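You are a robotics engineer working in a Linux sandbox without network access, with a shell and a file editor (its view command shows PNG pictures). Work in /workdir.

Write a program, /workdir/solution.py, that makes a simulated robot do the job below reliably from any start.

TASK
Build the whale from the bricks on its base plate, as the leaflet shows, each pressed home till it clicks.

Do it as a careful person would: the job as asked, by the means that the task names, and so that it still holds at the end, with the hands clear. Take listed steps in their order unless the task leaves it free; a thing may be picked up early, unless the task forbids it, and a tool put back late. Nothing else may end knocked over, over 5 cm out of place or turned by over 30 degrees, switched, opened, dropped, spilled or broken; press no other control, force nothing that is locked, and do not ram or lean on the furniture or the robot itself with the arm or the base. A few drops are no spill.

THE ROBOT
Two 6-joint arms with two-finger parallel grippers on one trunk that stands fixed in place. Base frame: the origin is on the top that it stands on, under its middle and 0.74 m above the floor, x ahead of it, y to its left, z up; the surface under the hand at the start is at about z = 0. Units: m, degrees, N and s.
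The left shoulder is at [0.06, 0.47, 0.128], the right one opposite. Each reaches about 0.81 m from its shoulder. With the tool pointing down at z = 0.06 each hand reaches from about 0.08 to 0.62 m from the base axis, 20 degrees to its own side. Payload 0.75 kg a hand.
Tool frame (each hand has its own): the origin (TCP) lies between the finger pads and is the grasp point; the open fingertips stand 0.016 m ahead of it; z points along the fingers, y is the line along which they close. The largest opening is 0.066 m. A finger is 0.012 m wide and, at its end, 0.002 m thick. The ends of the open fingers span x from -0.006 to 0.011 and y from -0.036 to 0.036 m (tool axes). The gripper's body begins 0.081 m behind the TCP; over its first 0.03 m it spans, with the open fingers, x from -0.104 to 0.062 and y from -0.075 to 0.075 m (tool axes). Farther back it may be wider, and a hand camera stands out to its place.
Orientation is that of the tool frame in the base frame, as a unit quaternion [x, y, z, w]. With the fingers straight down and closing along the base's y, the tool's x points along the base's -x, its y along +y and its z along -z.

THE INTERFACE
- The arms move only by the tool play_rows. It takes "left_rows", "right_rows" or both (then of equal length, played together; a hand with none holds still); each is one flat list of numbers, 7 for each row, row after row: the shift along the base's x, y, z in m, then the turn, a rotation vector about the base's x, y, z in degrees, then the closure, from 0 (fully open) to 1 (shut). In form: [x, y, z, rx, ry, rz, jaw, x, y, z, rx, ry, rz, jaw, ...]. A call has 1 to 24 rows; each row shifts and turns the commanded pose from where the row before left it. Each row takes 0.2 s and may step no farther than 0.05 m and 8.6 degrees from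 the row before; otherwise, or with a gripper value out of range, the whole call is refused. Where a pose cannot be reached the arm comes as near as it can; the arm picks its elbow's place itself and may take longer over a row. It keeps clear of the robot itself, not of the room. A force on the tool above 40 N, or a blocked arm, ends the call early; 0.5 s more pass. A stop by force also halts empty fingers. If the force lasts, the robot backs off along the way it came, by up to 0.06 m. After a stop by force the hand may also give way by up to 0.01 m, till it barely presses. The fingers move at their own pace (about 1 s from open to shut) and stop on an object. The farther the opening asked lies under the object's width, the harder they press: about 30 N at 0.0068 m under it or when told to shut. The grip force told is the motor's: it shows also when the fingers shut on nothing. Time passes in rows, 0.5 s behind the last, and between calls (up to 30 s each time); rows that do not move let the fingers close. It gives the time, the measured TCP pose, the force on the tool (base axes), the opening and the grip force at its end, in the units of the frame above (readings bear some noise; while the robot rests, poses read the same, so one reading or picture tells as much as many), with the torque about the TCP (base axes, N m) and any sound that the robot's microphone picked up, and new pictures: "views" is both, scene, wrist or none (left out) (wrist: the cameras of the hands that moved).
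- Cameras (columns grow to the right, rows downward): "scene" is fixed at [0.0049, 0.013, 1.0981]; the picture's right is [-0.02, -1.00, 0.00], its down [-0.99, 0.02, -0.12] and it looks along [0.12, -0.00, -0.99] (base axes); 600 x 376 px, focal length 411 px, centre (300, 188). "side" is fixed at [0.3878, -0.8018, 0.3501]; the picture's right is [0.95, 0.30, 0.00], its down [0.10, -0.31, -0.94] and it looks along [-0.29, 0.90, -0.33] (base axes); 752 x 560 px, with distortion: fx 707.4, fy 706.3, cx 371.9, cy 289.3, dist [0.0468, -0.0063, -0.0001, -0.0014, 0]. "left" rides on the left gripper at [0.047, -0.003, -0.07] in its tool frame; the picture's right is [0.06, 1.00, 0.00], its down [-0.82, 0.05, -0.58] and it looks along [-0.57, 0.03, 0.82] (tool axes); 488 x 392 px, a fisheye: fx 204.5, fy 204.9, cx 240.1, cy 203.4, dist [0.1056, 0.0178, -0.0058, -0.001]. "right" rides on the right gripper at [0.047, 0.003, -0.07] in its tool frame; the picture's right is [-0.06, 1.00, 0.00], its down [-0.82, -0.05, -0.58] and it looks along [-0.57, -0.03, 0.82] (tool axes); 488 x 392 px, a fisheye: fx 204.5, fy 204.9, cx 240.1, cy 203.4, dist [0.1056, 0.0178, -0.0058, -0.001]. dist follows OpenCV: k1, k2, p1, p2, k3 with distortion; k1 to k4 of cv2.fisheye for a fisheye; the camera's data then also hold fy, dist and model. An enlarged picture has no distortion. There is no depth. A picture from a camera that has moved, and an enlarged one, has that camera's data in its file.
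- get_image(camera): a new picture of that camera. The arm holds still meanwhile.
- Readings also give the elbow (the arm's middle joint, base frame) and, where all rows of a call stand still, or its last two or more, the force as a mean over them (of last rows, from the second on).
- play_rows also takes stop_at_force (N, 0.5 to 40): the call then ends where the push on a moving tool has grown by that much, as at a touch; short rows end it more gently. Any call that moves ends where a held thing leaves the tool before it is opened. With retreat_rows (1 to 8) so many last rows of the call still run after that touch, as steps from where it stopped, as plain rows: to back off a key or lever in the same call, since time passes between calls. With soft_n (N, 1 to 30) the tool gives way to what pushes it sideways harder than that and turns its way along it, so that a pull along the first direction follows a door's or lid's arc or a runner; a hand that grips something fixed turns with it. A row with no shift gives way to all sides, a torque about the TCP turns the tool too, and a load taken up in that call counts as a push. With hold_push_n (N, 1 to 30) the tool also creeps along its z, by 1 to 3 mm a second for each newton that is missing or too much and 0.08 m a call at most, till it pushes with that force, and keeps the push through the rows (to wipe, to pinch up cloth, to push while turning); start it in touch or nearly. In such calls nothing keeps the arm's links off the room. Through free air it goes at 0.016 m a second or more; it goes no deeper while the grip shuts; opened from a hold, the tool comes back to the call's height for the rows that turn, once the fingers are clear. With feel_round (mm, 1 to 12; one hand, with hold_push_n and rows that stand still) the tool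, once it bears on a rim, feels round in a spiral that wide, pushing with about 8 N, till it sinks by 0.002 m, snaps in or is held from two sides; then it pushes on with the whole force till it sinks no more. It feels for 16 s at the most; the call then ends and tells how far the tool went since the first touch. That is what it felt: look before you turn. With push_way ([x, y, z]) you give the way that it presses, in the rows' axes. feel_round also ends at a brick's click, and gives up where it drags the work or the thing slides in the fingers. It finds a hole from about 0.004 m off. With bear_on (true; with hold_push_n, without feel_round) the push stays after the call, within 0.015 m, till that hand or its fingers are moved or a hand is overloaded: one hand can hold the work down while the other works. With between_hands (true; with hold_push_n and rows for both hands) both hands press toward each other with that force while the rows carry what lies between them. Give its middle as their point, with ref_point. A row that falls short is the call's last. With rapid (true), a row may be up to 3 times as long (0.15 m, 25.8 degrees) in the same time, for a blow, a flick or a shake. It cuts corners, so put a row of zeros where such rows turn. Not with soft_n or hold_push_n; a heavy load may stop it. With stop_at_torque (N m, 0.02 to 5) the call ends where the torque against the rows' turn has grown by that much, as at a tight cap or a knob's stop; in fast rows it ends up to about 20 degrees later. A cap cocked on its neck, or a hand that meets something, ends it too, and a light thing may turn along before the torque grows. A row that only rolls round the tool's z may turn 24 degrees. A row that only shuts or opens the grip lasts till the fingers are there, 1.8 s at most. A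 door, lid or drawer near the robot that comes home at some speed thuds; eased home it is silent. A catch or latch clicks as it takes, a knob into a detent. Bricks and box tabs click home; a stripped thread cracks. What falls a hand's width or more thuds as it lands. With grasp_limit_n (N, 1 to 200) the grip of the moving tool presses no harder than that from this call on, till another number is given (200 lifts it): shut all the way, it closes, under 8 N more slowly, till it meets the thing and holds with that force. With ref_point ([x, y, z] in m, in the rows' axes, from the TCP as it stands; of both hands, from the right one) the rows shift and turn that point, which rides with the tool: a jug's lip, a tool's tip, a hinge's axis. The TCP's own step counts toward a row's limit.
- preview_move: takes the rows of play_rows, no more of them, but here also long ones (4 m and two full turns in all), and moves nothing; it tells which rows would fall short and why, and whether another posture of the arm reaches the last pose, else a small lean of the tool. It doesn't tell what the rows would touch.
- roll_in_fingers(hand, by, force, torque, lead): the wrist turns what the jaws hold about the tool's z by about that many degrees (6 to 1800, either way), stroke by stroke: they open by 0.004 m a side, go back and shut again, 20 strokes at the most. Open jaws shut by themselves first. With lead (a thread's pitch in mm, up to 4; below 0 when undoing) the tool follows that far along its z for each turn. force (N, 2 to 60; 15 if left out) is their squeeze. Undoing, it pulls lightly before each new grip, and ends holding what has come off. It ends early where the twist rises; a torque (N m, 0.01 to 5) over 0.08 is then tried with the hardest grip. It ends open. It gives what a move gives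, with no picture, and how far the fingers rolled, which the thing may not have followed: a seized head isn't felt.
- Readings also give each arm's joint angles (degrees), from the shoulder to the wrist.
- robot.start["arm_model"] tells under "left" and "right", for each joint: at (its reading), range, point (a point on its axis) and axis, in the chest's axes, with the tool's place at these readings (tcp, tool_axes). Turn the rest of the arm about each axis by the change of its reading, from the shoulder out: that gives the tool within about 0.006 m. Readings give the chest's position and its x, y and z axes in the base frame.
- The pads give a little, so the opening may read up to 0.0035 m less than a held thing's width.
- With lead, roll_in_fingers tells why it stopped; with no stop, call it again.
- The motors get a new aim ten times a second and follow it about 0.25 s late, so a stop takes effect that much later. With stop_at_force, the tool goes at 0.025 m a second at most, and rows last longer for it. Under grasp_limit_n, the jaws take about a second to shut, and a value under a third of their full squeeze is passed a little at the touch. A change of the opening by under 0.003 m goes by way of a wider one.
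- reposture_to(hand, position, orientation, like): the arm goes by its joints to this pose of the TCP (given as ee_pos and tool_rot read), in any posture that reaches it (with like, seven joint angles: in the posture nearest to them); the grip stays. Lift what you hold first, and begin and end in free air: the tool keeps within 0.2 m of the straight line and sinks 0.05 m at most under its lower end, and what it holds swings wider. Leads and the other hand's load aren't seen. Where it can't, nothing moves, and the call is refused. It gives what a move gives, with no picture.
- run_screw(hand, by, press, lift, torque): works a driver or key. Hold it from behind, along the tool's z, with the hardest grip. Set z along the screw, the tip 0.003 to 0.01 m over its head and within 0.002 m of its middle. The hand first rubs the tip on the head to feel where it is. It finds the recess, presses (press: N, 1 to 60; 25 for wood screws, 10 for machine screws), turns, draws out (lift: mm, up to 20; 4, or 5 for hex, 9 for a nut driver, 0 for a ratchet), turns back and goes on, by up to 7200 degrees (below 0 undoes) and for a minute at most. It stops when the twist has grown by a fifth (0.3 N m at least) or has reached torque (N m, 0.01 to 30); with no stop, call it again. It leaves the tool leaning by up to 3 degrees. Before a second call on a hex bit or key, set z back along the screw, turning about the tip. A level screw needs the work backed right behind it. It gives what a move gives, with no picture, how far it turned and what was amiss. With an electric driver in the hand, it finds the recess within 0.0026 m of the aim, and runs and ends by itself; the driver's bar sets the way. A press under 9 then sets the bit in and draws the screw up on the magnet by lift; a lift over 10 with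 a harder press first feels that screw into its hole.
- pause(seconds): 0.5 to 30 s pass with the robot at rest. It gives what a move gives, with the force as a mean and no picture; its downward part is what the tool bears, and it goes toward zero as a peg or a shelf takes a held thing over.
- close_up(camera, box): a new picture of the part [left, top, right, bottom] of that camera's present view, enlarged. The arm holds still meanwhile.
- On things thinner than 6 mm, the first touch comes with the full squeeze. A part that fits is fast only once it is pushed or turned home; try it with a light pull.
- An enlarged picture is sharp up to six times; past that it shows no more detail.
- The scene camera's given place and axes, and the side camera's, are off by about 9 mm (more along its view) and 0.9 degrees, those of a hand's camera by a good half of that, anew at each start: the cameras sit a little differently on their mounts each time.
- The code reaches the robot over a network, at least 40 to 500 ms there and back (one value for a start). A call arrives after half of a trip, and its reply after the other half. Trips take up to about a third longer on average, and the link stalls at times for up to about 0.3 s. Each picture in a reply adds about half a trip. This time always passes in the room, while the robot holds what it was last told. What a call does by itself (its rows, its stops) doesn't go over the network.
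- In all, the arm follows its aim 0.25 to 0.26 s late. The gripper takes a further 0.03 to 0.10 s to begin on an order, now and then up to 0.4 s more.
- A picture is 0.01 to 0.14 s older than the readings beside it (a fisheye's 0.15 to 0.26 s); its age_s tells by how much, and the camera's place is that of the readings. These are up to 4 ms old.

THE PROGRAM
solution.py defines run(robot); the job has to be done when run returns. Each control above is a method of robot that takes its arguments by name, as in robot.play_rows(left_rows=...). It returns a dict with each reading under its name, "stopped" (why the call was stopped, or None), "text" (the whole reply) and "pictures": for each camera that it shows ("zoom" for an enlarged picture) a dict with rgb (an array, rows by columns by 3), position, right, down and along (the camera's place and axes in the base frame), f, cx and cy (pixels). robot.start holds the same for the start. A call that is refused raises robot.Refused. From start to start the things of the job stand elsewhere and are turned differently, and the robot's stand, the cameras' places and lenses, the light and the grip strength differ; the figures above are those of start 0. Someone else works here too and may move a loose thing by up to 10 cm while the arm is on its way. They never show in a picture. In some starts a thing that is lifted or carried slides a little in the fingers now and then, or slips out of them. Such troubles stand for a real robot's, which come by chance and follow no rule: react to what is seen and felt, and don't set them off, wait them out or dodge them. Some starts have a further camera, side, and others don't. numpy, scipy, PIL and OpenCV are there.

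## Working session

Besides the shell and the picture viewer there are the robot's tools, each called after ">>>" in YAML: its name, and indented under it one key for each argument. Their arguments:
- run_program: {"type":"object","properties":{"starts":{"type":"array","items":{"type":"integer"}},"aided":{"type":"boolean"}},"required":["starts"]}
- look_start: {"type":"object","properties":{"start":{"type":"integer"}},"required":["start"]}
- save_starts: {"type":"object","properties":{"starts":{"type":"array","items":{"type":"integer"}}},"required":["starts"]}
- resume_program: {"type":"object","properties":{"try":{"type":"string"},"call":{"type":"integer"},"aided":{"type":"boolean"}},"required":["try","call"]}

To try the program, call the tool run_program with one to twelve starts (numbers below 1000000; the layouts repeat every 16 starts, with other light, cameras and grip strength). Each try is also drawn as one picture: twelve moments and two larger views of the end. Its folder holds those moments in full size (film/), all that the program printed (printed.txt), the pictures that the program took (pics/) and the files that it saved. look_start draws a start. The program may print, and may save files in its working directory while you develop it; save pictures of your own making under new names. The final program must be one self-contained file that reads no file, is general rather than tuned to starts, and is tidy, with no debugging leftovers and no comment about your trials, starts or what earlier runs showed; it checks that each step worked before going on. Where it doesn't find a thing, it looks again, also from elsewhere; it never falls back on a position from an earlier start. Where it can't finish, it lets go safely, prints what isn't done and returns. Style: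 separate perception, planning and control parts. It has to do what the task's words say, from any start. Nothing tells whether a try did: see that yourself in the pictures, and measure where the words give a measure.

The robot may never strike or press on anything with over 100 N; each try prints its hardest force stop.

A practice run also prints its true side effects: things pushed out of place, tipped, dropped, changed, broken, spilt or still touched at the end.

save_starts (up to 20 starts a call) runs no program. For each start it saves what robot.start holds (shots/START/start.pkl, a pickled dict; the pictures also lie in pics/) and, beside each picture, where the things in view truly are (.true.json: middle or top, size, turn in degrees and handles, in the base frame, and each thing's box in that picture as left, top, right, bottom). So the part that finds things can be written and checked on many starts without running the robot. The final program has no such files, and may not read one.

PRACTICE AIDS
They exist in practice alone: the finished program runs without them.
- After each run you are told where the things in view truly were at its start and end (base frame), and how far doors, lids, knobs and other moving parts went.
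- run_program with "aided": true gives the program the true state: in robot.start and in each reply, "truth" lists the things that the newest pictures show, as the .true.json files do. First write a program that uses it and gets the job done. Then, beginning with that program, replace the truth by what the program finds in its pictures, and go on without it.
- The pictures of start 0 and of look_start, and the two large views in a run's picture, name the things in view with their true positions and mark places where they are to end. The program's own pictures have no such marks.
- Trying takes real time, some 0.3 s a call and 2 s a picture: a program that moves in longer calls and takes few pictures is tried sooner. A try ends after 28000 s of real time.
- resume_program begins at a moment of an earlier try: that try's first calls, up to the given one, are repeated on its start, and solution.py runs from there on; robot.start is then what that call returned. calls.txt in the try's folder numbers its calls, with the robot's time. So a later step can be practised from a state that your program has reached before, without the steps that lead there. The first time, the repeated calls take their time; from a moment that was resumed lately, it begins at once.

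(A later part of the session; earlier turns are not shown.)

```bash
cd /workdir; cat lg.sh; ./lg.sh 024_start37 'STEP|DROP|SETBACK|SURE|heard|lies|press|stray|plan|take|grip' 170 | head -120
```

```text
#!/bin/bash
# usage: lg.sh run_startN [pattern]  -> condensed log
grep -E "${2:-STEP|lies|heard|SURE|SETBACK|plan|put down|press}" runs/$1/log.txt | sed 's/  */ /g' | cut -c1-${3:-130}
 76 ==== STEP 0 white 2x4 brick
 87 plan left open 0.046 centred True direct False
 91 #8 take
 91 take 0.73 (1.0 -0.7 -0.0 | -0.2 -0.2 0.0) [ 0.68 0.14 0.15 -1.58 -2.89 1.39]
 95 grip 30.5 (-0.4 2.2 -0.2 | -0.0 0.2 0.2)
 107 press 2 F [ 0. -0.5 6.6] click False
 124 plan right open 0.046 centred True direct True
 132 #12 take
 132 take 0.63 (0.1 0.0 -0.3 | -0.2 -0.4 -0.0) [-2.66 -0.46 0.24 4.49 -0.69 -0.23]
 138 grip 30.4 (-0.7 0.2 0.2 | -0.1 0.2 0.0)
 144 DROP (-2 0 21.2 y-0 t0.2)
 148 SETBACK the white 2x4 brick slipped out of the fingers
 156 #16 stray
 156 stray 0.00 (96 -226 158.6 y-3 t36.0) 0 [((0,), 0.0, 0), ((20,), 0.0, 0), ((40, 90), 0.0, 0), ((65, 180), 0.0, 0)]
 161 stray 0.55 (402 -98 20.5 y56 t0.7) 11 [((0,), np.float64(0.552873121105172), 484)]
 161 lies (-1.8 2.3 6.1 | 0.3 -0.6 0.2) aside 2.98
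 171 #18 take
 171 take 0.58 (-0.3 2.3 -1.0 | -0.9 -0.5 -0.2) [-2.65 -0.52 0.3 4.72 -0.7 -0.28]
 175 grip 30.2 (-1.4 -1.6 0.4 | -0.3 0.3 -0.0)
 185 press 2 F [0.8 3.7 6.9] click False
 190 plan right open 0.046 centred True direct True
 195 #22 take
 195 take 0.63 (-0.2 -0.3 -0.4 | -0.1 -0.1 -0.1) [-2.65 -0.52 0.3 4.72 -0.7 -0.28]
 198 grip 30.3 (0.1 -0.2 1.1 | -0.1 0.1 0.2)
 203 lies (-3.2 -4.5 23.1 | -0.1 0.1 -0.5) aside 5.78
 206 lies (-0.9 1.4 8.1 | 0.0 -0.3 0.3) aside 1.79
 209 lies (2.2 0.2 5.2 | -0.1 -1.0 0.4) aside 2.27
 212 lies (1.2 -0.0 5.1 | -0.3 -0.7 0.2) aside 1.25
 214 lies (1.4 0.3 5.0 | -0.2 -0.7 0.5) aside 1.62
 217 lies (1.8 0.3 4.7 | -0.0 -0.1 0.5) aside 1.95
 220 lies (-0.5 0.6 4.9 | -0.1 0.5 0.2) aside 0.83
 223 lies (-0.1 -0.2 4.0 | -0.3 0.1 -0.1) aside 0.31
 223 heard: click
 225 press 29 F [ 1.6 2.8 33. ] click True
 229 lies (-0.1 -0.1 0.5 | -0.0 -0.1 -0.1) aside 0.19
 229 SURE 0.57 gap 0.5 click True
 229 ==== STEP 1 white 2x3 brick
 243 plan left open 0.046 centred True direct False
 247 #34 take
 247 take 0.71 (0.0 0.2 -0.2 | 0.1 -0.2 -0.1) [ 0.68 0.13 0.1 -1.58 -2.73 1.43]
 250 grip 30.4 (0.7 -0.2 -0.4 | -0.2 -0.2 -0.5)
 261 press 2 F [-1.5 6.8 8.4] click False
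 278 plan right open 0.046 centred True direct True
 286 #38 take
 286 take 0.70 (0.6 0.5 -0.2 | 0.1 -0.0 -0.1) [-2.64 -0.51 0.29 4.78 -0.66 -0.36]
 290 grip 30.2 (-0.1 0.4 -0.4 | -0.3 0.0 0.0)
 296 lies (0.5 -1.9 36.6 | -0.1 0.6 -0.2) aside 2.08
 300 lies (-1.5 0.8 11.1 | -0.0 0.1 0.2) aside 1.81
 304 lies (-1.9 0.7 4.5 | 0.0 -0.3 -0.2) aside 2.11
 306 lies (-0.7 0.5 4.6 | -0.1 -0.7 -0.0) aside 0.90
 309 lies (-1.2 0.5 4.6 | -0.2 -0.8 -0.2) aside 1.32
 312 lies (-0.1 -0.0 4.2 | -0.3 -1.3 -0.0) aside 0.15
 314 press 24 F [ 3.9 4.8 24.8] click False
 314 lies (-0.0 -0.2 0.7 | -0.5 -0.9 -0.3) aside 0.32
 317 press 33 F [ 2.4 2.5 32.3] click False
 317 lies (-0.0 -0.1 0.5 | -0.3 -0.4 -0.2) aside 0.21
 319 press 33 F [ 2.9 2.2 32.8] click False
 319 lies (-0.0 -0.1 0.6 | -0.3 -0.4 -0.2) aside 0.21
 324 lies (-0.1 0.0 1.1 | -0.1 -0.5 0.0) aside 0.11
 324 SURE 0.60 gap 1.2 click False
 330 press 26 F [-1.1 -1.2 26.6] click False
 334 lies (-0.1 -0.0 1.2 | -0.1 -0.6 0.0) aside 0.08
 334 SURE 0.61 gap 1.4 click False
 341 press 32 F [ 3.7 3.8 36. ] click False
 345 lies (-0.1 0.0 1.3 | -0.0 -0.5 0.0) aside 0.11
 345 SURE 0.59 gap 1.4 click False
 352 press 33 F [ 1.2 1.9 35.9] click False
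 355 lies (-0.1 -0.0 1.2 | -0.1 -0.5 0.0) aside 0.08
 355 SURE 0.59 gap 1.4 click False
 355 ==== STEP 2 grey 2x6 plate
 359 plan right open 0.046 centred True direct True
 367 #54 take
 367 take 0.65 (0.0 -0.9 0.4 | -0.2 -0.2 -0.0) [-2.63 -0.57 0.38 4.8 -0.64 -0.45]
 374 grip 30.7 (-0.6 -1.1 -1.7 | -0.7 -0.1 0.3)
 384 DROP (-1 -3 13.4 y180 t11.0)
 386 SETBACK the grey 2x6 plate slipped out of the fingers
 398 #58 stray
 398 stray 0.40 (98 -170 13.1 y73 t65.1) 2 [((0,), np.float64(0.04498434966363288), 558), ((20,), np.float64(0.06404282697989475), 648), ((40, 90), np.float64(0.148973229
 420 #59 stray
 420 stray 0.00 (318 77 151.5 y-131 t35.5) 0 [((0,), 0.0, 0), ((20,), 0.0, 0), ((40, 90), 0.0, 0), ((65, 180), 0.0, 0)]
 430 stray 0.79 (502 -102 30.2 y77 t40.4) 19 [((0,), np.float64(0.39936665413987754), 650), ((20,), np.float64(0.3997985450858302), 650), ((40, 90), np.float64(0.79466511
 430 lies (-85.8 -66.6 -3.4 | 40.7 -14.5 -70.3) aside 148.56
 430 SETBACK the fallen grey 2x6 plate can't be taken
 468 #62 stray
 468 stray 0.35 (101 -172 9.6 y102 t64.7) 2 [((0,), np.float64(0.0330064235621437), 559), ((20,), np.float64(0.0330064235621437), 559), ((40, 90), np.float64(0.1400113667
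 494 #63 stray
 494 stray 0.00 (318 76 149.3 y-131 t34.9) 0 [((0,), 0.0, 0), ((20,), 0.0, 0), ((40, 90), 0.0, 0), ((65, 180), 0.0, 0)]
 504 stray 0.79 (501 -101 29.9 y78 t40.0) 19 [((0,), np.float64(0.4263052261839826), 639), ((20,), np.float64(0.42819642631217303), 640), ((40, 90), np.float64(0.78761987
 504 lies (-84.8 -67.8 -3.7 | 40.2 -14.7 -69.8) aside 148.38
 504 SETBACK the fallen grey 2x6 plate can't be taken
 543 #66 stray
 543 stray 0.35 (100 -169 2.2 y104 t66.7) 2 [((0,), 0.0, 0), ((20,), np.float64(0.02864911993353156), 667), ((40, 90), np.float64(0.17170225373958584), 572), ((65, 180), 
 568 #67 stray
 568 stray 0.00 (315 76 147.3 y-131 t34.6) 0 [((0,), 0.0, 0), ((20,), 0.0, 0), ((40, 90), 0.0, 0), ((65, 180), 0.0, 0)]
 579 stray 0.79 (502 -102 29.8 y77 t40.2) 19 [((0,), np.float64(0.388610171739539), 651), ((20,), np.float64(0.388610171739539), 651), ((40, 90), np.float64(0.79341876156
 579 lies (-85.3 -67.1 -3.8 | 40.6 -14.3 -70.6) aside 148.68
 579 SETBACK the fallen grey 2x6 plate can't be taken
 617 #70 stray
 617 stray 0.35 (100 -171 7.8 y102 t64.5) 2 [((0,), np.float64(0.027968652771056646), 560), ((20,), np.float64(0.027968652771056646), 560), ((40, 90), np.float64(0.173639
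 642 #71 stray
 642 stray 0.00 (320 74 148.8 y-131 t34.6) 0 [((0,), 0.0, 0), ((20,), 0.0, 0), ((40, 90), 0.0, 0), ((65, 180), 0.0, 0)]
 652 stray 0.79 (502 -96 29.3 y77 t40.0) 19 [((0,), np.float64(0.43576681124671746), 647), ((20,), np.float64(0.43814228287942875), 647), ((40, 90), np.float64(0.79475175
 652 lies (-83.3 -72.0 -4.3 | 40.2 -14.4 -70.1) aside 150.71
 652 SETBACK the fallen grey 2x6 plate can't be taken
 690 #74 stray
 690 stray 0.42 (102 -176 23.2 y74 t64.5) 2 [((0,), np.float64(0.031868375739876), 558), ((20,), np.float64(0.031868375739876), 558), ((40, 90), np.float64(0.163722080991
 716 #75 stray
 716 stray 0.00 (316 75 147.1 y-132 t34.9) 0 [((0,), 0.0, 0), ((20,), 0.0, 0), ((40, 90), 0.0, 0), ((65, 180), 0.0, 0)]
 726 stray 0.93 (509 -118 22.5 y1 t40.6) 19 [((0,), np.float64(0.43612673183592654), 635), ((20,), np.float64(0.4392156668108245), 636), ((40, 90), np.float64(0.930836896
 726 lies (-100.9 -56.9 -11.1 | 11.3 -39.6 32.4) aside 128.35
 726 SETBACK the fallen grey 2x6 plate can't be taken
```

View /workdir/runs/024_start37/film.png

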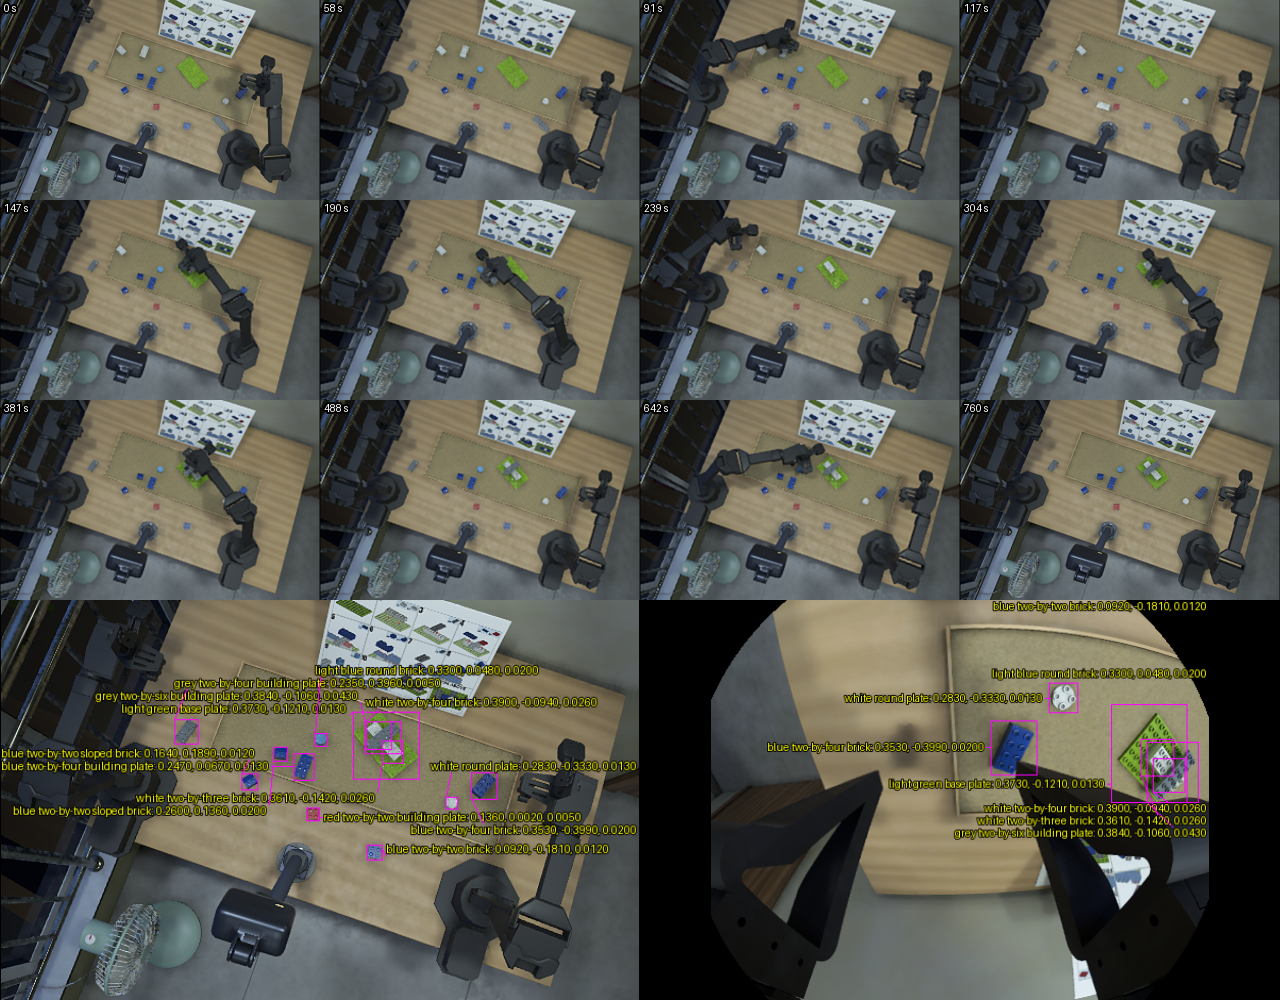

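```bash
cd /workdir; for d in runs/022_* runs/023_* runs/024_*; do echo $d $(ls -l --time-style=full-iso $d | awk 'NR>1{print $7}' | cut -c1-8 | sort | sed -n '1p;$p' | tr '\n' ' ') $(tail -1 $d/calls.txt | cut -c1-40); done; ls runs/024_start37; grep -n -i "click\|pop\|heard" runs/024_start37/calls.txt | head; head -5 runs/024_start37/calls.txt
```

```text
runs/022_start33 00:00:00 23:28:01 336 794.3 s play_rows
runs/022_start34 00:00:00 23:31:54 351 916.8 s play_rows
runs/022_start37 00:00:00 23:35:57 485 959.9 s play_rows
runs/022_start39 00:00:00 23:52:11 504 1520.7 s close_up
runs/022_start44 00:00:00 23:26:14 321 744.7 s play_rows
runs/022_start46 00:00:00 23:05:52 39 91.9 s close_up
runs/023_start37 00:00:00 23:55:36 142 297.2 s play_rows
runs/024_start37 00:00:00 00:47:22 271 760.2 s play_rows
calls.txt
film
film.png
log.txt
moves.pkl
pics
printed.txt
shots000.pkl
shots033.pkl
shots053.pkl
solution.py
1 1.8 s play_rows
2 3.9 s play_rows
3 3.9 s get_image
4 4.1 s close_up
5 4.2 s close_up
```

```bash
cd /workdir; sed -n '/==== STEP 1/,/==== STEP 2/p' runs/024_start37/log.txt | sed 's/  */ /g' | cut -c1-150 | sed -n '38,130p'; cat src/z_debug.py
```

```text
 286 take 0.70 (0.6 0.5 -0.2 | 0.1 -0.0 -0.1) [-2.64 -0.51 0.29 4.78 -0.66 -0.36]
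 288 follow right n6 miss (0.2 2.2 -0.4 | 0.2 -0.0 0.1) F [-0.6 -4.4 -1.4]
 289 trim miss (-0.2 0.3 -0.3 | -0.4 0.1 0.0)
 290 grip 30.2 (-0.1 0.4 -0.4 | -0.3 0.0 0.0)
 292 follow right n3 miss (0.1 0.6 6.6 | 0.4 0.0 -0.1) F [ 0.2 -0.9 -1.3]
 292 #39 held
 292 held 0.63 slid (0.4 0.0 -0.0 | -0.3 0.4 -0.1) at [0.08 0.02 8.61]
 292 travel right (371 -142 60.4 y56 t0.8)
 296 follow right n16 miss (-1.2 0.4 0.1 | -0.3 0.0 -0.1) F [ 0.4 0.1 -2. ]
 296 #40 held
 296 held 0.56 slid (0.2 -0.1 -0.0 | 0.3 0.5 0.3) at [ 0.27 -0.09 8.6 ]
 296 hover 0.56 False (-0.7 -0.4 0.6 | 0.2 -0.3 0.0) [-2.63 -0.57 0.38 4.8 -0.64 -0.45]
 296 lies (0.5 -1.9 36.6 | -0.1 0.6 -0.2) aside 2.08
 300 follow right n7 miss (-0.7 -2.2 -3.7 | -0.4 0.4 -0.1) F [2.7 4. 0.3]
 300 #41 held
 300 held 0.52 slid (-0.0 0.0 0.0 | -0.1 -0.2 -0.1) at [ 0.24 -0.06 8.62]
 300 base 0.59 moved (0.8 0.1 0.1 | 0.2 -0.1 -0.0)
 300 lies (-1.5 0.8 11.1 | -0.0 0.1 0.2) aside 1.81
 304 hop way [ 0. 0.88 0. -0.15 -0.84 0.31] left [-0.06 0.02 0.11 -0.06 -0.34 -0.03] F [1.1 1. 5.9]
 304 #42 held
 304 held 0.53 slid (-0.0 0.0 -0.1 | -0.1 -0.5 0.0) at [ 0.2 -0.02 8.52]
 304 base 0.58 moved (0.9 0.6 0.2 | -0.1 0.1 0.2)
 304 lies (-1.9 0.7 4.5 | 0.0 -0.3 -0.2) aside 2.11
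 306 hop way [ 0. 0.38 0. -0.1 -0.56 -0.13] left [-0.1 -0.03 0.07 -0.09 -0.22 -0.22] F [0.8 1.8 4.1]
 306 #43 held
 306 held 0.53 slid (0.0 -0.0 -0.2 | 0.1 -0.1 -0.1) at [ 0.2 -0.05 8.35]
 306 base 0.56 moved (-0.1 0.0 -0.1 | -0.0 0.0 0.0)
 306 lies (-0.7 0.5 4.6 | -0.1 -0.7 -0.0) aside 0.90
 309 hop way [ 0. 0.38 0. -0.12 -0.26 0.03] left [-0.08 0.07 -0.04 -0.05 -0.16 -0.05] F [1. 0.6 4. ]
 309 #44 held
 309 held 0.52 slid (0.0 -0.0 0.1 | 0.0 0.1 0.1) at [ 0.21 -0.07 8.41]
 309 base 0.56 moved (0.2 0.2 -0.0 | -0.0 0.0 0.0)
 309 lies (-1.2 0.5 4.6 | -0.2 -0.8 -0.2) aside 1.32
 312 hop way [ 0. 0.38 0. -0.08 -0.38 -0.14] left [-0.04 0.02 -0.05 -0.01 0.02 -0.11] F [0.2 0.1 2.8]
 312 #45 held
 312 held 0.53 slid (-0.0 0.0 -0.2 | -0.1 -0.2 -0.1) at [ 0.17 -0.03 8.25]
 312 base 0.55 moved (-0.3 -0.3 0.0 | -0.0 -0.0 0.0)
 312 lies (-0.1 -0.0 4.2 | -0.3 -1.3 -0.0) aside 0.15
 314 press 24 F [ 3.9 4.8 24.8] click False
 314 #46 held
 314 held 0.53 slid (0.0 -0.1 0.0 | 0.2 0.3 0.2) at [ 0.18 -0.17 8.28]
 314 base 0.54 moved (0.2 -0.1 -0.5 | 0.1 -0.1 -0.0)
 314 lies (-0.0 -0.2 0.7 | -0.5 -0.9 -0.3) aside 0.32
 317 press 33 F [ 2.4 2.5 32.3] click False
 317 #47 held
 317 held 0.53 slid (0.2 0.1 -0.7 | -0.2 0.7 -0.1) at [ 0.35 -0.05 7.56]
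 317 base 0.53 moved (-0.2 -0.2 0.6 | -0.1 0.1 -0.0)
 317 lies (-0.0 -0.1 0.5 | -0.3 -0.4 -0.2) aside 0.21
 319 press 33 F [ 2.9 2.2 32.8] click False
 319 #48 held
 319 held 0.53 slid (-0.0 -0.0 -0.1 | 0.0 0.0 -0.0) at [ 0.35 -0.08 7.49]
 319 base 0.53 moved (-0.1 -0.1 -0.1 | 0.0 0.0 -0.0)
 319 lies (-0.0 -0.1 0.6 | -0.3 -0.4 -0.2) aside 0.21
 324 follow right n4 miss (0.2 0.0 0.1 | 0.1 0.0 -0.3) F [ 0.4 1.5 -0.4]
 324 #49 seat
 324 base 0.62 moved (-0.9 -0.1 -0.3 | -0.2 -0.0 0.0)
 324 lies (-0.1 0.0 1.1 | -0.1 -0.5 0.0) aside 0.11
 324 SURE 0.60 gap 1.2 click False
 326 follow right n3 miss (0.6 2.0 0.4 | 0.1 -0.4 0.2) F [-0.1 -1.2 -1.6]
 328 hop way [ 0. 0.46 0. 0.27 -0.69 -0.3 ] left [-0.01 -0.12 0.04 0.14 0.15 -0.37] F [ 0.8 -0.5 3.8]
 330 press 26 F [-1.1 -1.2 26.6] click False
 333 follow right n3 miss (1.1 1.0 1.2 | 0.1 -0.1 0.1) F [-2.4 -2.4 -1.8]
 334 #50 seat
 334 base 0.62 moved (0.2 0.0 -0.1 | -0.0 0.0 -0.0)
 334 lies (-0.1 -0.0 1.2 | -0.1 -0.6 0.0) aside 0.08
 334 SURE 0.61 gap 1.4 click False
 337 follow right n4 miss (-1.1 -1.7 -1.9 | -0.1 0.2 0.1) F [-0.4 1.2 0.1]
 339 hop way [ 0. 0.74 0. -0.11 0.25 -0.06] left [ 0.1 -0.12 -0. -0.16 -0.07 0.19] F [1.3 2.4 3.7]
 341 press 32 F [ 3.7 3.8 36. ] click False
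 343 follow right n3 miss (1.3 1.0 1.8 | 0.4 -0.2 -0.1) F [-2.5 -2.9 -1.2]
 345 #51 seat
 345 base 0.62 moved (-1.0 -1.2 -0.3 | -0.0 -0.0 -0.0)
 345 lies (-0.1 0.0 1.3 | -0.0 -0.5 0.0) aside 0.11
 345 SURE 0.59 gap 1.4 click False
 348 follow right n4 miss (-0.6 0.8 -2.1 | 0.2 -0.3 0.1) F [-0.5 -1.7 0.3]
 350 hop way [ 0. 0.77 0. 0.3 -0.35 -0.2 ] left [ 0. -0.03 -0.09 0.01 0.42 0.11] F [-1.8 -1.6 3.2]
 352 press 33 F [ 1.2 1.9 35.9] click False
 354 follow right n3 miss (-0.4 -0.6 1.8 | -0.1 -0.0 -0.1) F [-1.5 -1.6 -0.4]
 355 #52 seat
 355 base 0.63 moved (-0.2 -0.1 0.3 | -0.0 0.0 -0.0)
 355 lies (-0.1 -0.0 1.2 | -0.1 -0.5 0.0) aside 0.08
 355 SURE 0.59 gap 1.4 click False
 355 ==== STEP 2 grey 2x6 plate


import pickle
np.set_printoptions(linewidth=220, suppress=True, precision=2)
STATE = {"clock": 0, "shots": [], "log": [], "n": 0, "moves": [], "setbacks": 0, "most": 4, "until": 1500}
def log(*a): STATE["log"].append("%5.0f " % STATE["clock"] + " ".join(str(x) for x in a))
def show(p):
    if p is None: return "None"
    if np.ndim(p) == 1: return "(%.1f %.1f %.1f | %.1f %.1f %.1f)" % (*(p[:3] / MM), *(p[3:] / DEG))
    down = p[2, 2] < 0
    return "(%.0f %.0f %.1f y%.0f t%.1f)" % (*(p[:3, 3] / MM), (hand_yaw(p) if down else yaw_of(p)) / DEG, np.arccos(min(abs(p[2, 2]), 1)) / DEG)
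Sighting.__repr__ = lambda s: "%s%s %.2f %s" % ("" if s.whole else "~", s.kind.name if s.kind else "?", s.score, show(s.pose))
def _desc(b):
    if isinstance(b, Fingers): return b.gap * 2
    return [(s.columns, s.rows, s.height, s.form, p) for s, p in b.members]
def shot(tag, pic, *items, **extra):
    if getattr(pic, "shot", None) is None:
        pic.shot = dict(n=STATE["n"], tag=tag, jpg=cv2.imencode(".jpg", pic.rgb, [1, 93])[1], frame=pic.frame, focal=pic.focal, centre=pic.centre, model=pic.model, dist=pic.dist, items=[], extra=extra)
        STATE["shots"].append(pic.shot); STATE["n"] += 1
        log("  #%d %s" % (pic.shot["n"], tag))
    pic.shot["items"] += [(tag, _desc(b), f.pose, f.score) for b, f in items]
def save():
    open("log.txt", "w").write("\n".join(STATE["log"]) + "\n")
    pickle.dump(STATE["moves"], open("moves.pkl", "wb"))
    if STATE["shots"]:
        pickle.dump(STATE["shots"], open("shots%03d.pkl" % STATE["shots"][0]["n"], "wb")); STATE["shots"] = []
```

```bash
cd /workdir; cat vs.py; python3 vs.py 700 2 024_start37:-52,-49 2>&1 | tail -1; grep -n "heard" runs/022_start3[347]/log.txt runs/022_start44/log.txt | awk -F'heard' '{print $2}' | sort | uniq -c; grep -h -B14 -A12 "pop" runs/022_start37/log.txt | sed 's/  */ /g' | cut -c1-140 | grep -v "#\| base \|held"
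```

```text
from dev import *
import sys
# usage: vs.py size cols run:n,n,n run:n ...   (n negative -> no overlay)
size,cols=int(sys.argv[1]),int(sys.argv[2]);ims=[]
for a in sys.argv[3:]:
    r,ns=a.split(':');S=load_shots(r)
    ims+=[render(S[abs(int(n))],size,n[0]!='-') for n in ns.split(',')]
sheet(ims,cols)
     26 : click
      3 : click, click
      2 : pop
      1 : pop, pop
 287 lies (0.1 0.1 3.0 | 0.9 -0.9 -0.0) aside 0.13
 290 press 18 F [-0.4 -2.4 21.1] click False
 290 lies (0.1 0.1 0.0 | 0.8 -0.6 -0.2) aside 0.18
 293 press 33 F [-0.5 -2.7 34.8] click False
 293 lies (0.1 0.0 -0.2 | 0.6 -0.2 -0.5) aside 0.38
 295 heard: pop
 296 opened 33.9
 298 follow right n2 miss (-0.9 -1.0 2.1 | -0.1 0.1 -0.1) F [5.5 4.8 0.4]
 300 follow right n3 miss (1.4 1.2 2.8 | 0.1 -0.3 0.1) F [-1.3 -1.8 -1.8]
 300 SURE 0.58 (-0.1 -0.2 -0.2 | -0.4 0.2 -0.1) click False
 300 ==== STEP 3 blue 2x4 plate
 300 travel right (300 -479 200.0 y-0 t0.0)
 306 follow right n19 miss (0.9 -2.3 -4.0 | -0.3 0.0 -0.0) F [-1.4 0.5 -1.9]
 306 travel left (263 67 66.4 y-2 t0.0)
 311 follow left n20 miss (2.7 -0.4 -0.6 | -0.5 0.0 0.4) F [-3.6 6.4 -1.4]
 311 rim (13.0 0.0 0.0 | 0.0 0.0 0.0)
```

View /workdir/v/l.png

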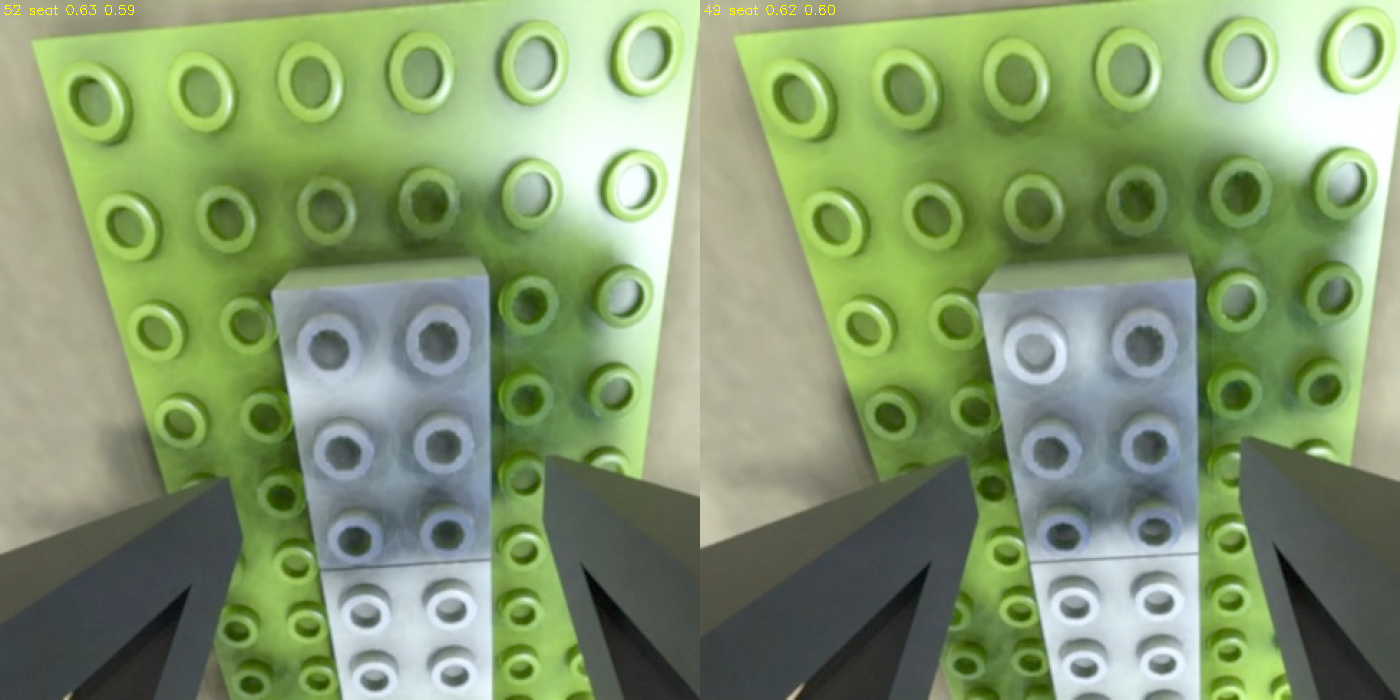

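```bash
cd /workdir; for r in runs/02[0-2]_*; do echo "== $r"; grep -E "STEP|heard|press [0-9][0-9]|SURE|opened" $r/log.txt | sed 's/  */ /g' | awk '/STEP/{printf "\n%s:", $4; next} /heard/{$1="";$2=""; printf " <%s>", $0; next} /press/{printf " p%s", $3; next} /opened/{printf " open"; next} /SURE/{printf " S[%s]", $6}' | tr '\n' '|' | sed 's/  */ /g'; echo; done
```

```text
== runs/020_start34
|0: < click> p29 S[0.4]|1: < click> p24 S[0.4]|2: < click> p18 < pop> < thud>
== runs/020_start40
|0: < click> p29 S[0.2]|1: < click> p24 S[0.5]|2: < click> p18 < pop> < thud>
== runs/021_start34
|0: < click> p29 S[0.4]|1: < click> p24 S[0.3]|2: < click> p18 open S[0.4]|3: < click> p24 open S[-0.2]|4:
== runs/021_start46
|0: < click> p29 S[0.3]|1: < click> p24 S[0.0]|2: < click> p18 open < pop> S[-0.1]|3: p24 < click, click> p33 open S[0.4]|4: < click> p18 open S[-0.7]|5: < click> p29 S[0.7]|6: < click> p18 S[1.1]|7: < thud>
== runs/022_start33
|0: < click> p29 S[0.4]|1: < click> p24 S[0.8]|2: < click> p18 open < pop> S[-0.2]|3: p24 < click> p33 open S[-0.1]|4: < click> p18 open S[0.8]|5: < click> p29 S[-0.1]|6:
== runs/022_start34
|0: < click> p29 S[0.4]|1: < click> p24 S[0.3]|2: < click> p18 < pop, pop> open S[1.1]|3: < click, click> p24 open S[-0.3]|4: < click> p18 open S[0.5]|5: < click, click> p29 S[0.3]|6:
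== runs/022_start37
|0: < click> p29 S[0.5]|1: < click> p24 S[1.1]|2: p18 p33 < pop> open S[-0.2]|3: < click, click> p24 open S[0.4]|4: p18 p33 open S[2.3] < click> p28 S[1.3]|5: < click> p29 S[-0.7]|6: p18 < click> p33 S[2.2] p28 S[1.0]|7: p18 < click> p33 S[0.6]|8: < click> p18 open S[-0.2]|9: < click> p18 S[-1.2]|10: < click> p18 S[0.6]|11: < click> p18 open S[0.9]
== runs/022_start39
|0: < click> p29 S[0.3]|1: < click> p24 S[0.1]|2:
== runs/022_start44
|0: < click> p29 S[0.2]|1: < click> p24 S[0.0]|2: < click> p18 open S[0.0]|3: < click> p24 open S[-0.2]|4: < click> p18 open S[-0.2]|5: < click> p29 S[0.2]|6:
== runs/022_start46
```

```bash
cd /workdir; cat src/d_scan.py | sed -n '150,362p'; cat src/e_table.py
```

```text
    return place, score


def floor_at(board, point):
    inside = (np.abs(apply(inverse(board), point)[:2]) < Board.HALF).all()
    return Board.FLOOR if inside else 0.0


def fit_rim(picture, board, hidden):
    """The board's pose, shifted onto the pieces of its rim that a hand camera shows."""
    place = inverse(picture.frame) @ board
    points, tangents, _ = visible_edges(picture, Board(), place, hidden, 2 * MM)
    near = np.linalg.norm(apply(place, points), axis=1) < 0.22
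    offsets, shift = np.arange(-16, 16.1, 0.5) * MM, np.zeros(3)
    for axis in (0, 1):
        across = near & (np.abs(tangents[:, axis]) < 0.5)
        if across.sum() < 60:
            continue
        seen = apply(place, points[across] + offsets[:, None, None] * np.eye(3)[axis])
        pixels = picture.project(seen)
        normals = unit(picture.project(seen + 1e-4 * place[:3, 1 - axis]) - pixels) @ [[0, 1], [-1, 0]]
        gx, gy = (sample(g.mean(2), pixels) for g in picture.gradients(2.0))
        strength = np.abs(gx * normals[..., 0] + gy * normals[..., 1]) - np.abs(gx * normals[..., 1] - gy * normals[..., 0])
        scores = (np.sqrt(np.clip(strength, 0, 0.1) / 0.1) * picture.contains(pixels)).mean(1)
        if scores.max() > 0.45:
            shift[axis] = offsets[scores.argmax()]
    return board @ pose(shift)


def green_match(ground, body, place):
    """How well the green in the picture agrees with what would show of the base plate at that place (0 to 1)."""
    base, *parts = (ground.silhouette(single(shape), place @ seat) for shape, seat in body.members)
    expected = base & ~np.any(parts, 0) & ground.visible & (ground.green | ~ground.glare)
    return (expected & ground.green).sum() / max((expected | ground.green).sum(), 1)


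def fit_to_green(ground, body, place, hidden):
    """Fit the grid of green studs near `place`, then choose the stud at which outline and colour agree best."""
    picture, back = ground.picture, inverse(ground.picture.frame)
    ground = ground.around(np.linalg.norm((ground.points - place[:3, 3])[..., :2], axis=2) < 0.17, 0)[0]
    green = grown(ground.green, 4)

    def not_green(points):
        return ~ground.at(green, apply(picture.frame, points))

    def match(at):
        return green_match(ground, body, picture.frame @ at)

    def apart(one, other):
        return np.linalg.norm(difference(one, other)[:3]) > PITCH / 2

    start = back @ place
    spread = information_of(5 * MM, np.array([1, 1, 2] if ground.close else [0.3, 0.3, 2]) * DEG, start[:3, :3])
    grids = search_edges(picture, BASE_PLATE.body, start, PLATE_H + STUD_H / 2, 9 * MM, np.arange(-6, 7, 1.5) * DEG,
                         (-3 * MM, 0, 3 * MM), not_green, MM, keep=3)
    steps = [pose((i * PITCH, j * PITCH, 0)) for i in range(-4, 5) for j in range(-3, 4)]
    best = max(steps, key=lambda step: match(grids[0][1] @ step))
    starts = [start] + [max((grid @ best @ step for step in steps if np.abs(step[:3, 3]).max() < 1.5 * PITCH), key=match)
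                        for _, grid in grids]
    fits = [fit_edges(picture, body, at, spread, hidden, widths=(1.5, 0.7, 0.3), spacing=1.8) for at in starts]
    grid = max(fits, key=lambda fit: fit.score).pose
    if ground.close and max(fit.score for fit in fits) < 0.55:
        tilted = [grid @ pose(rotation=rot(4 * DEG * axis)) for axis in circle(6)[0]]
        fits += [fit_edges(picture, body, at, spread, hidden, widths=(1.5, 0.7, 0.3), spacing=1.8) for at in tilted]
        grid = max(fits, key=lambda fit: fit.score).pose
    starts = sorted((grid @ step for step in steps), key=match)[-2:]
    fits += [fit_edges(picture, body, at, spread, hidden, widths=(0.7, 0.3), spacing=1.8) for at in starts]
    merits = np.array([fit.score + 0.1 * fit.kind_scores[0] + 2 * match(fit.pose) - 0.03 * apart(fit.pose, start)
                       for fit in fits])
    best = fits[merits.argmax()]
    best.rivalled = any(apart(fit.pose, best.pose) and merit > merits.max() - 0.08 for fit, merit in zip(fits, merits))
    best.score -= max(0.7 - match(best.pose), 0)
    return best


def find_assembly(ground, body, last, hidden=None):
    """Look for the base plate where it was last, and then wherever the picture is green."""
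    best = Fit(np.eye(4)) if last is None else fit_to_green(ground, body, last, hidden)
    heading = 0.0 if last is None else yaw_of(last)
    green = cv2.morphologyEx(ground.green.astype(np.uint8), cv2.MORPH_CLOSE, np.ones((41, 41), np.uint8))
    for patch in sorted(ground.patches(green > 0), key=np.sum)[:-3:-1]:
        if best.score < FAIR_FIT and patch.sum() * ground.CELL ** 2 > np.prod(BASE_PLATE.shape.half):
            middle, sides, angle = cv2.minAreaRect(ground.points[patch][:, :2].astype(np.float32))
            yaw = (angle + 90 * (sides[0] < sides[1])) * DEG
            for turn in (0, np.pi / 2):
                place = flat_pose(*middle, Board.FLOOR, heading + wrap(yaw + turn - heading, np.pi))
                best = max(best, fit_to_green(ground, body, place, hidden), key=lambda fit: fit.score)
    return best


def grown(mask, cells):
    return cv2.dilate(mask.astype(np.uint8), np.ones((2 * cells + 1,) * 2, np.uint8)) > 0


class Sighting:
    """A loose part as it was seen: for each kind that it may be, a score and a pose."""

    SURE, CLEAR = 1.1, 1.45

    def __init__(self, middle, tint, guesses):
        self.tint, self.guesses = tint, guesses
        self.kind = max(guesses, key=lambda kind: guesses[kind][0], default=None)
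        self.score, self.pose = guesses[self.kind] if guesses else (0.0, pose(middle))
        self.known = self.score > self.SURE
        self.whole, self.inspected = True, False

    def distance(self, point):
        return np.linalg.norm(self.pose[:2, 3] - point[:2])

    def doubt(self, kind):
        """How unlikely it is that this is a part of the given kind."""
        if self.inspected:
            return 0.0 if self.known and self.kind is kind else np.inf
        if self.known and self.whole:
            return self.score - self.guesses.get(kind, (0.0,))[0]
        return 0.15 + 0.1 * colour_distance(self.tint, kind.colour)


def try_kind(ground, patch, kind, place, reach, board, hidden):
    """Fit one kind of part to a patch. The score sums how well edges, silhouette, studs, colour and height agree."""
    shape = kind.shape
    yaws = np.arange(0, shape.symmetry - 1e-3, min(12 * DEG, 3.5 * MM / shape.half[0]))
    fit = fit_standing(ground.picture, kind.body, place, shape.height, reach, yaws, hidden, (0.9 if ground.close else 1.2) * MM)
    place = ground.picture.frame @ fit.pose
    outline = ground.silhouette(kind.body, place) & ground.visible
    both = outline & patch
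    if not both.any():
        return 0.0, place
    overlap = 0.7 * both.sum() / patch.sum() + 0.3 - 1.5 * (outline & ~grown(patch, 1)).sum() / outline.sum()
    studs = 0.08 * len(shape.studs) * (fit.kind_scores[1] - 0.35)
    tints = ground.tints[both]
    richness = tints[:, 1] - tints[:, 0] if "blue" in kind.colour else np.ones(len(tints))
    off_colour = colour_distance(np.median(tints[richness >= np.percentile(richness, 60)], 0), kind.colour)
    washed_out = max((1.1 if kind.colour == "blue" else 0.0) - np.percentile(richness, 95), 0)
    off_height = (place[2, 3] - floor_at(board, place[:3, 3])) / (2 * MM + 0.02 * np.linalg.norm(fit.pose[:3, 3]))
    doubts = 0.03 * min(off_colour, 4) ** 2 + washed_out + 0.08 * min(abs(off_height), 3) ** 2
    return fit.score + overlap + studs - doubts, place


def identify(ground, patch, board, hidden):
    """Try the kinds that are as large as the patch; if none fits well, smaller ones, for parts may touch."""
    floor = floor_at(board, ground.middle(patch, GROUND_LEVEL))
    coloured = {colour: (colour_distance(ground.tints[patch][::7], colour) < 3).mean() for colour in COLOURS}
    guesses = {}
    for least, most, reach in ((0.62, 1.45, 8 * MM), (1.45, 6, 35 * MM)) if ground.shows_all(patch) else ((0.4, 6, 35 * MM),):
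        for kind in LOOSE_KINDS:
            place = pose(np.r_[ground.middle(patch, floor + 0.6 * kind.shape.height)[:2], floor])
            share = patch.sum() / max(ground.silhouette(kind.body, place).sum(), 1)
            if least <= share < most and share * coloured[kind.colour] > 0.4 * min(least, 1):
                guesses[kind] = try_kind(ground, patch, kind, place, reach, board, hidden)
        if any(score > Sighting.CLEAR for score, _ in guesses.values()):
            break
    sighting = Sighting(ground.middle(patch, GROUND_LEVEL), np.median(ground.tints[patch], 0), guesses)
    if sighting.known:
        patch = patch & grown(ground.silhouette(sighting.kind.body, sighting.pose), 13)
    sighting.whole = ground.shows_all(patch)
    return sighting


def find_parts(ground, board, hidden=None, wanted=lambda point, whole: True):
    """Sightings of the loose parts in the picture; a patch that fits no kind counts only if it lies by itself."""
    sightings = []
    patches = [ground.around(patch) for patch in ground.patches(ground.other)]
    while patches:
        piece, patch = patches.pop()
        middle = piece.middle(patch, GROUND_LEVEL)
        border = grown(patch, 6) & ~grown(patch, 2) & piece.visible
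        apart = piece.bare[border].sum() / max(border.sum(), 1)
        area = patch.sum() * piece.CELL ** 2
        behind = apply(inverse(board), middle)[1] > Board.HALF[1] + 10 * MM
        if area > 0.009 or behind or apart < 0.55 or not wanted(middle, piece.shows_all(patch)):
            continue
        sighting = identify(piece, patch, board, hidden)
        if sighting.known:
            taken = grown(piece.silhouette(sighting.kind.body, sighting.pose), 4)
            patches += [(piece, rest) for rest in piece.patches(patch & ~taken)]
        if sighting.known or (apart > 0.9 and area < 0.005 and sighting.whole):
            sightings.append(sighting)
    return sightings


def attitudes(shape, tilt):
    """The distinct ways in which a part can be tipped by that angle, as poses about its middle."""
    axes = circle(4)[0] @ rot((0, 0, np.pi / 4)) if 0 < tilt < np.pi else np.eye(3)[:1]
    count = int(round(shape.symmetry / (np.pi / 2)))
    return [pose(rotation=rot(tilt * axis)) @ pose((0, 0, -shape.height / 2)) for axis in axes[:count]]


def find_stray(ground, kind, middles, hidden):
    """The fit of a part that has fallen and lies anyhow, with its middle near one of the given points."""
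    picture, shape = ground.picture, kind.shape
    step, spread, best = min(12 * DEG, 4 * MM / shape.half[0]), information_of(8 * MM, 10 * DEG), Fit(np.eye(4))
    for tilts in ((0,), (20,), (40, 90), (65, 180)):
        starts = []
        for tilt, middle in itertools.product(np.array(tilts) * DEG, middles):
            yaws = np.arange(0, (2 * np.pi if 0 < tilt < np.pi else shape.symmetry) - 1e-3, step)
            for attitude in attitudes(shape, tilt):
                body = Body([(shape, attitude)])
                found = search_edges(picture, body, inverse(picture.frame) @ pose(middle), 0.7 * body.corners()[:, 2].max(),
                                     15 * MM, yaws, cell=1.1 * MM, keep=2)
                starts += [(score, place @ attitude) for score, place in found]
        for _, start in sorted(starts, key=lambda item: -item[0])[:30]:
            fit = fit_edges(picture, kind.body, start, spread, hidden, widths=(1.5, 1.0, 0.6, 0.3))
            whole = len(visible_edges(picture, kind.body, fit.pose, None, 1.2 * MM)[0])
            patch = ground.silhouette(kind.body, picture.frame @ fit.pose) & ground.visible
            if fit.count > max(0.55 * whole, 60) and patch.any():
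                fit.score -= 0.5 * max(0.7 - ground.other[patch].mean(), 0)
                best = max(best, fit, key=lambda item: item.score)
        STRAYS.append((tilts, best.score, best.count))  #DBG
        if best.score > 0.55:
            break
    return best
STRAYS = []  #DBG


# =============================================================================
# Perception: the map of the table
# =============================================================================

class Table:
    """What is known of the table: the board, the base plate with the steps done on it, and the loose parts."""

    SAME_PLACE = 22 * MM

    def __init__(self):
        self.board = self.base = self.overview = None
        self.built, self.loose = [], []
        self.scene_shift = np.eye(4)

    @property
    def assembly(self):
        return Body([(BASE_PLATE.shape, np.eye(4))] + [(step.kind.shape, step.seat) for step in self.built])

    def standing(self, place):
        """The pose of a thing that stands flat on whatever is under that place."""
        return upright(place, floor_at(self.board, place[:3, 3]))

    def parts_near(self, point, distance):
        return [part for part in self.loose if part.distance(point) < distance]

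    def candidates(self, kind):
        return sorted((part for part in self.loose if part.doubt(kind) < 0.7), key=lambda part: part.doubt(kind))

    def see_from_above(self, picture):
        """Take stock from the overhead picture."""
        picture.frame = self.scene_shift @ picture.frame
        board, score = find_board(picture)
        if score < FAIR_FIT:
            return
        self.board = upright(board, 0.0)
        fit = find_assembly(Ground(picture), self.assembly, self.base)
        hidden = None
        if fit.score > FAIR_FIT:
            if self.base is None or not alike(picture.frame @ fit.pose, self.base, 10 * MM):
                self.base = self.standing(picture.frame @ fit.pose)
            hidden = cover((self.assembly, fit.pose, 3 * MM))
        self.overview = Ground(picture, hidden)
        self._update(self.overview, find_parts(self.overview, self.board, hidden))
        shot("scene", picture, (self.assembly, fit), *[(p.kind.body, Fit(inverse(picture.frame) @ p.pose, p.score)) for p in self.loose if p.kind], board=self.board, built=len(self.built))  #DBG
        log("scene board %.2f %s base %.2f %s" % (score, show(self.board), fit.score, show(self.base)), self.loose)  #DBG

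    def see_base(self, picture, covers, least=FAIR_FIT):
        """The fit of the base plate in a hand camera's picture, or None."""
        hidden = cover(*covers)
        fit = find_assembly(Ground(picture, hidden), self.assembly, self.base, hidden)
        shot("base", picture, (self.assembly, fit), covers=[(_desc(b), p, m) for b, p, m in covers], base=self.base, board=self.board)  #DBG
        return fit if fit.score > least else None

    def see_from_hand(self, picture, covers, middle, radius):
        """Take stock of what a hand camera shows round `middle`. Returns the sightings, nearest first."""
        hidden = cover(*covers, (self.assembly, inverse(picture.frame) @ self.base, 4 * MM))
        ground = Ground(picture, hidden, [middle[:2] - radius - 0.06, middle[:2] + radius + 0.06])
        log("rim", show(difference(fit_rim(picture, self.board, hidden), self.board)))  #DBG
        self.board = fit_rim(picture, self.board, hidden)

        def wanted(point, whole):
            away = np.linalg.norm((point - middle)[:2])
            return away < (radius if whole or not self.parts_near(point, 45 * MM) else 45 * MM)

        sightings = find_parts(ground, self.board, hidden, wanted)
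        sightings.sort(key=lambda part: part.distance(middle))
        self._update(ground, sightings)
        shot("scan", picture, *[(p.kind.body, Fit(inverse(picture.frame) @ p.pose, p.score)) for p in sightings if p.kind], covers=[(_desc(b), p, m) for b, p, m in covers], base=self.base, board=self.board, built=len(self.built), middle=middle, radius=radius)  #DBG
        log("scan", sightings)  #DBG
        return sightings

    def see_stray(self, picture, covers, kind, middle):
        """The pose of a part that lies awry near `middle`, on the table or on the whale; or None."""
        back, whale = inverse(picture.frame), self.assembly
        covers = covers + [(part.kind.body, back @ part.pose, 3 * MM) for part in self.parts_near(middle, 0.2)
                           if part.score > Sighting.CLEAR]
        built = [(Body(whale.members[1:]), back @ self.base, 3 * MM)] if self.built else []
        area = [middle[:2] - 0.16, middle[:2] + 0.16]
        ground = Ground(picture, cover(*covers, *built), area)
        middles = [ground.middle(patch, floor_at(self.board, middle) + height)
                   for patch in ground.patches(ground.other) if patch.sum() * ground.CELL ** 2 < 0.009
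                   and (colour_distance(ground.tints[patch][::7], kind.colour) < 3).mean() > 0.3
                   for height in np.array([8, 20]) * MM]
        if np.linalg.norm((middle - self.base[:3, 3])[:2]) < 0.1:
            studs = whale.studs()
            for x in np.arange(-60, 61, 20) * MM:
                tops = np.unique(studs[np.abs(studs[:, 0] - x) < PITCH, 2].round(4))[-2:]
                middles += [apply(self.base, (x, 0, top + STUD_H + kind.shape.height / 2)) for top in tops]
        fit = find_stray(Ground(picture, cover(*covers), area), kind, middles,
                         cover(*covers, (whale, back @ self.base, 1.0 * MM)))
        shot("stray", picture, (kind.body, fit), covers=[(_desc(b), p, m) for b, p, m in covers], base=self.base, board=self.board, built=len(self.built), middle=middle, kind=kind.name)  #DBG
        log("stray %.2f" % fit.score, show(picture.frame @ fit.pose), len(middles), STRAYS); del STRAYS[:]  #DBG
        return picture.frame @ fit.pose if fit.score > FAIR_FIT else None

    def correct_overview(self, error):
        """The overhead camera sits a little off its given place: shift all that it has shown and will show."""
        shift = pose(np.r_[error[:2], 0])
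        self.board, self.scene_shift = shift @ self.board, shift @ self.scene_shift
        for part in self.loose:
            part.pose = shift @ part.pose

    def _update(self, ground, sightings):
        self.loose = [part for part in self.loose if not ground.shows_bare(part.pose[:3, 3] + (0, 0, PLATE_H))]
        for sighting in sightings:
            same = self.parts_near(sighting.pose[:3, 3], self.SAME_PLACE if sighting.whole else 45 * MM)
            if sighting.whole or not same:
                self.forget(*same)
                self.loose.append(sighting)

    def forget(self, *parts):
        self.loose = [part for part in self.loose if part not in parts]

    def note(self, kind, place):
        """A part of that kind has been put down there; with no kind, something unknown has been felt there."""
        self.loose.append(Sighting(place[:3, 3], np.zeros(3), {} if kind is None else {kind: (2.0, place)}))
```

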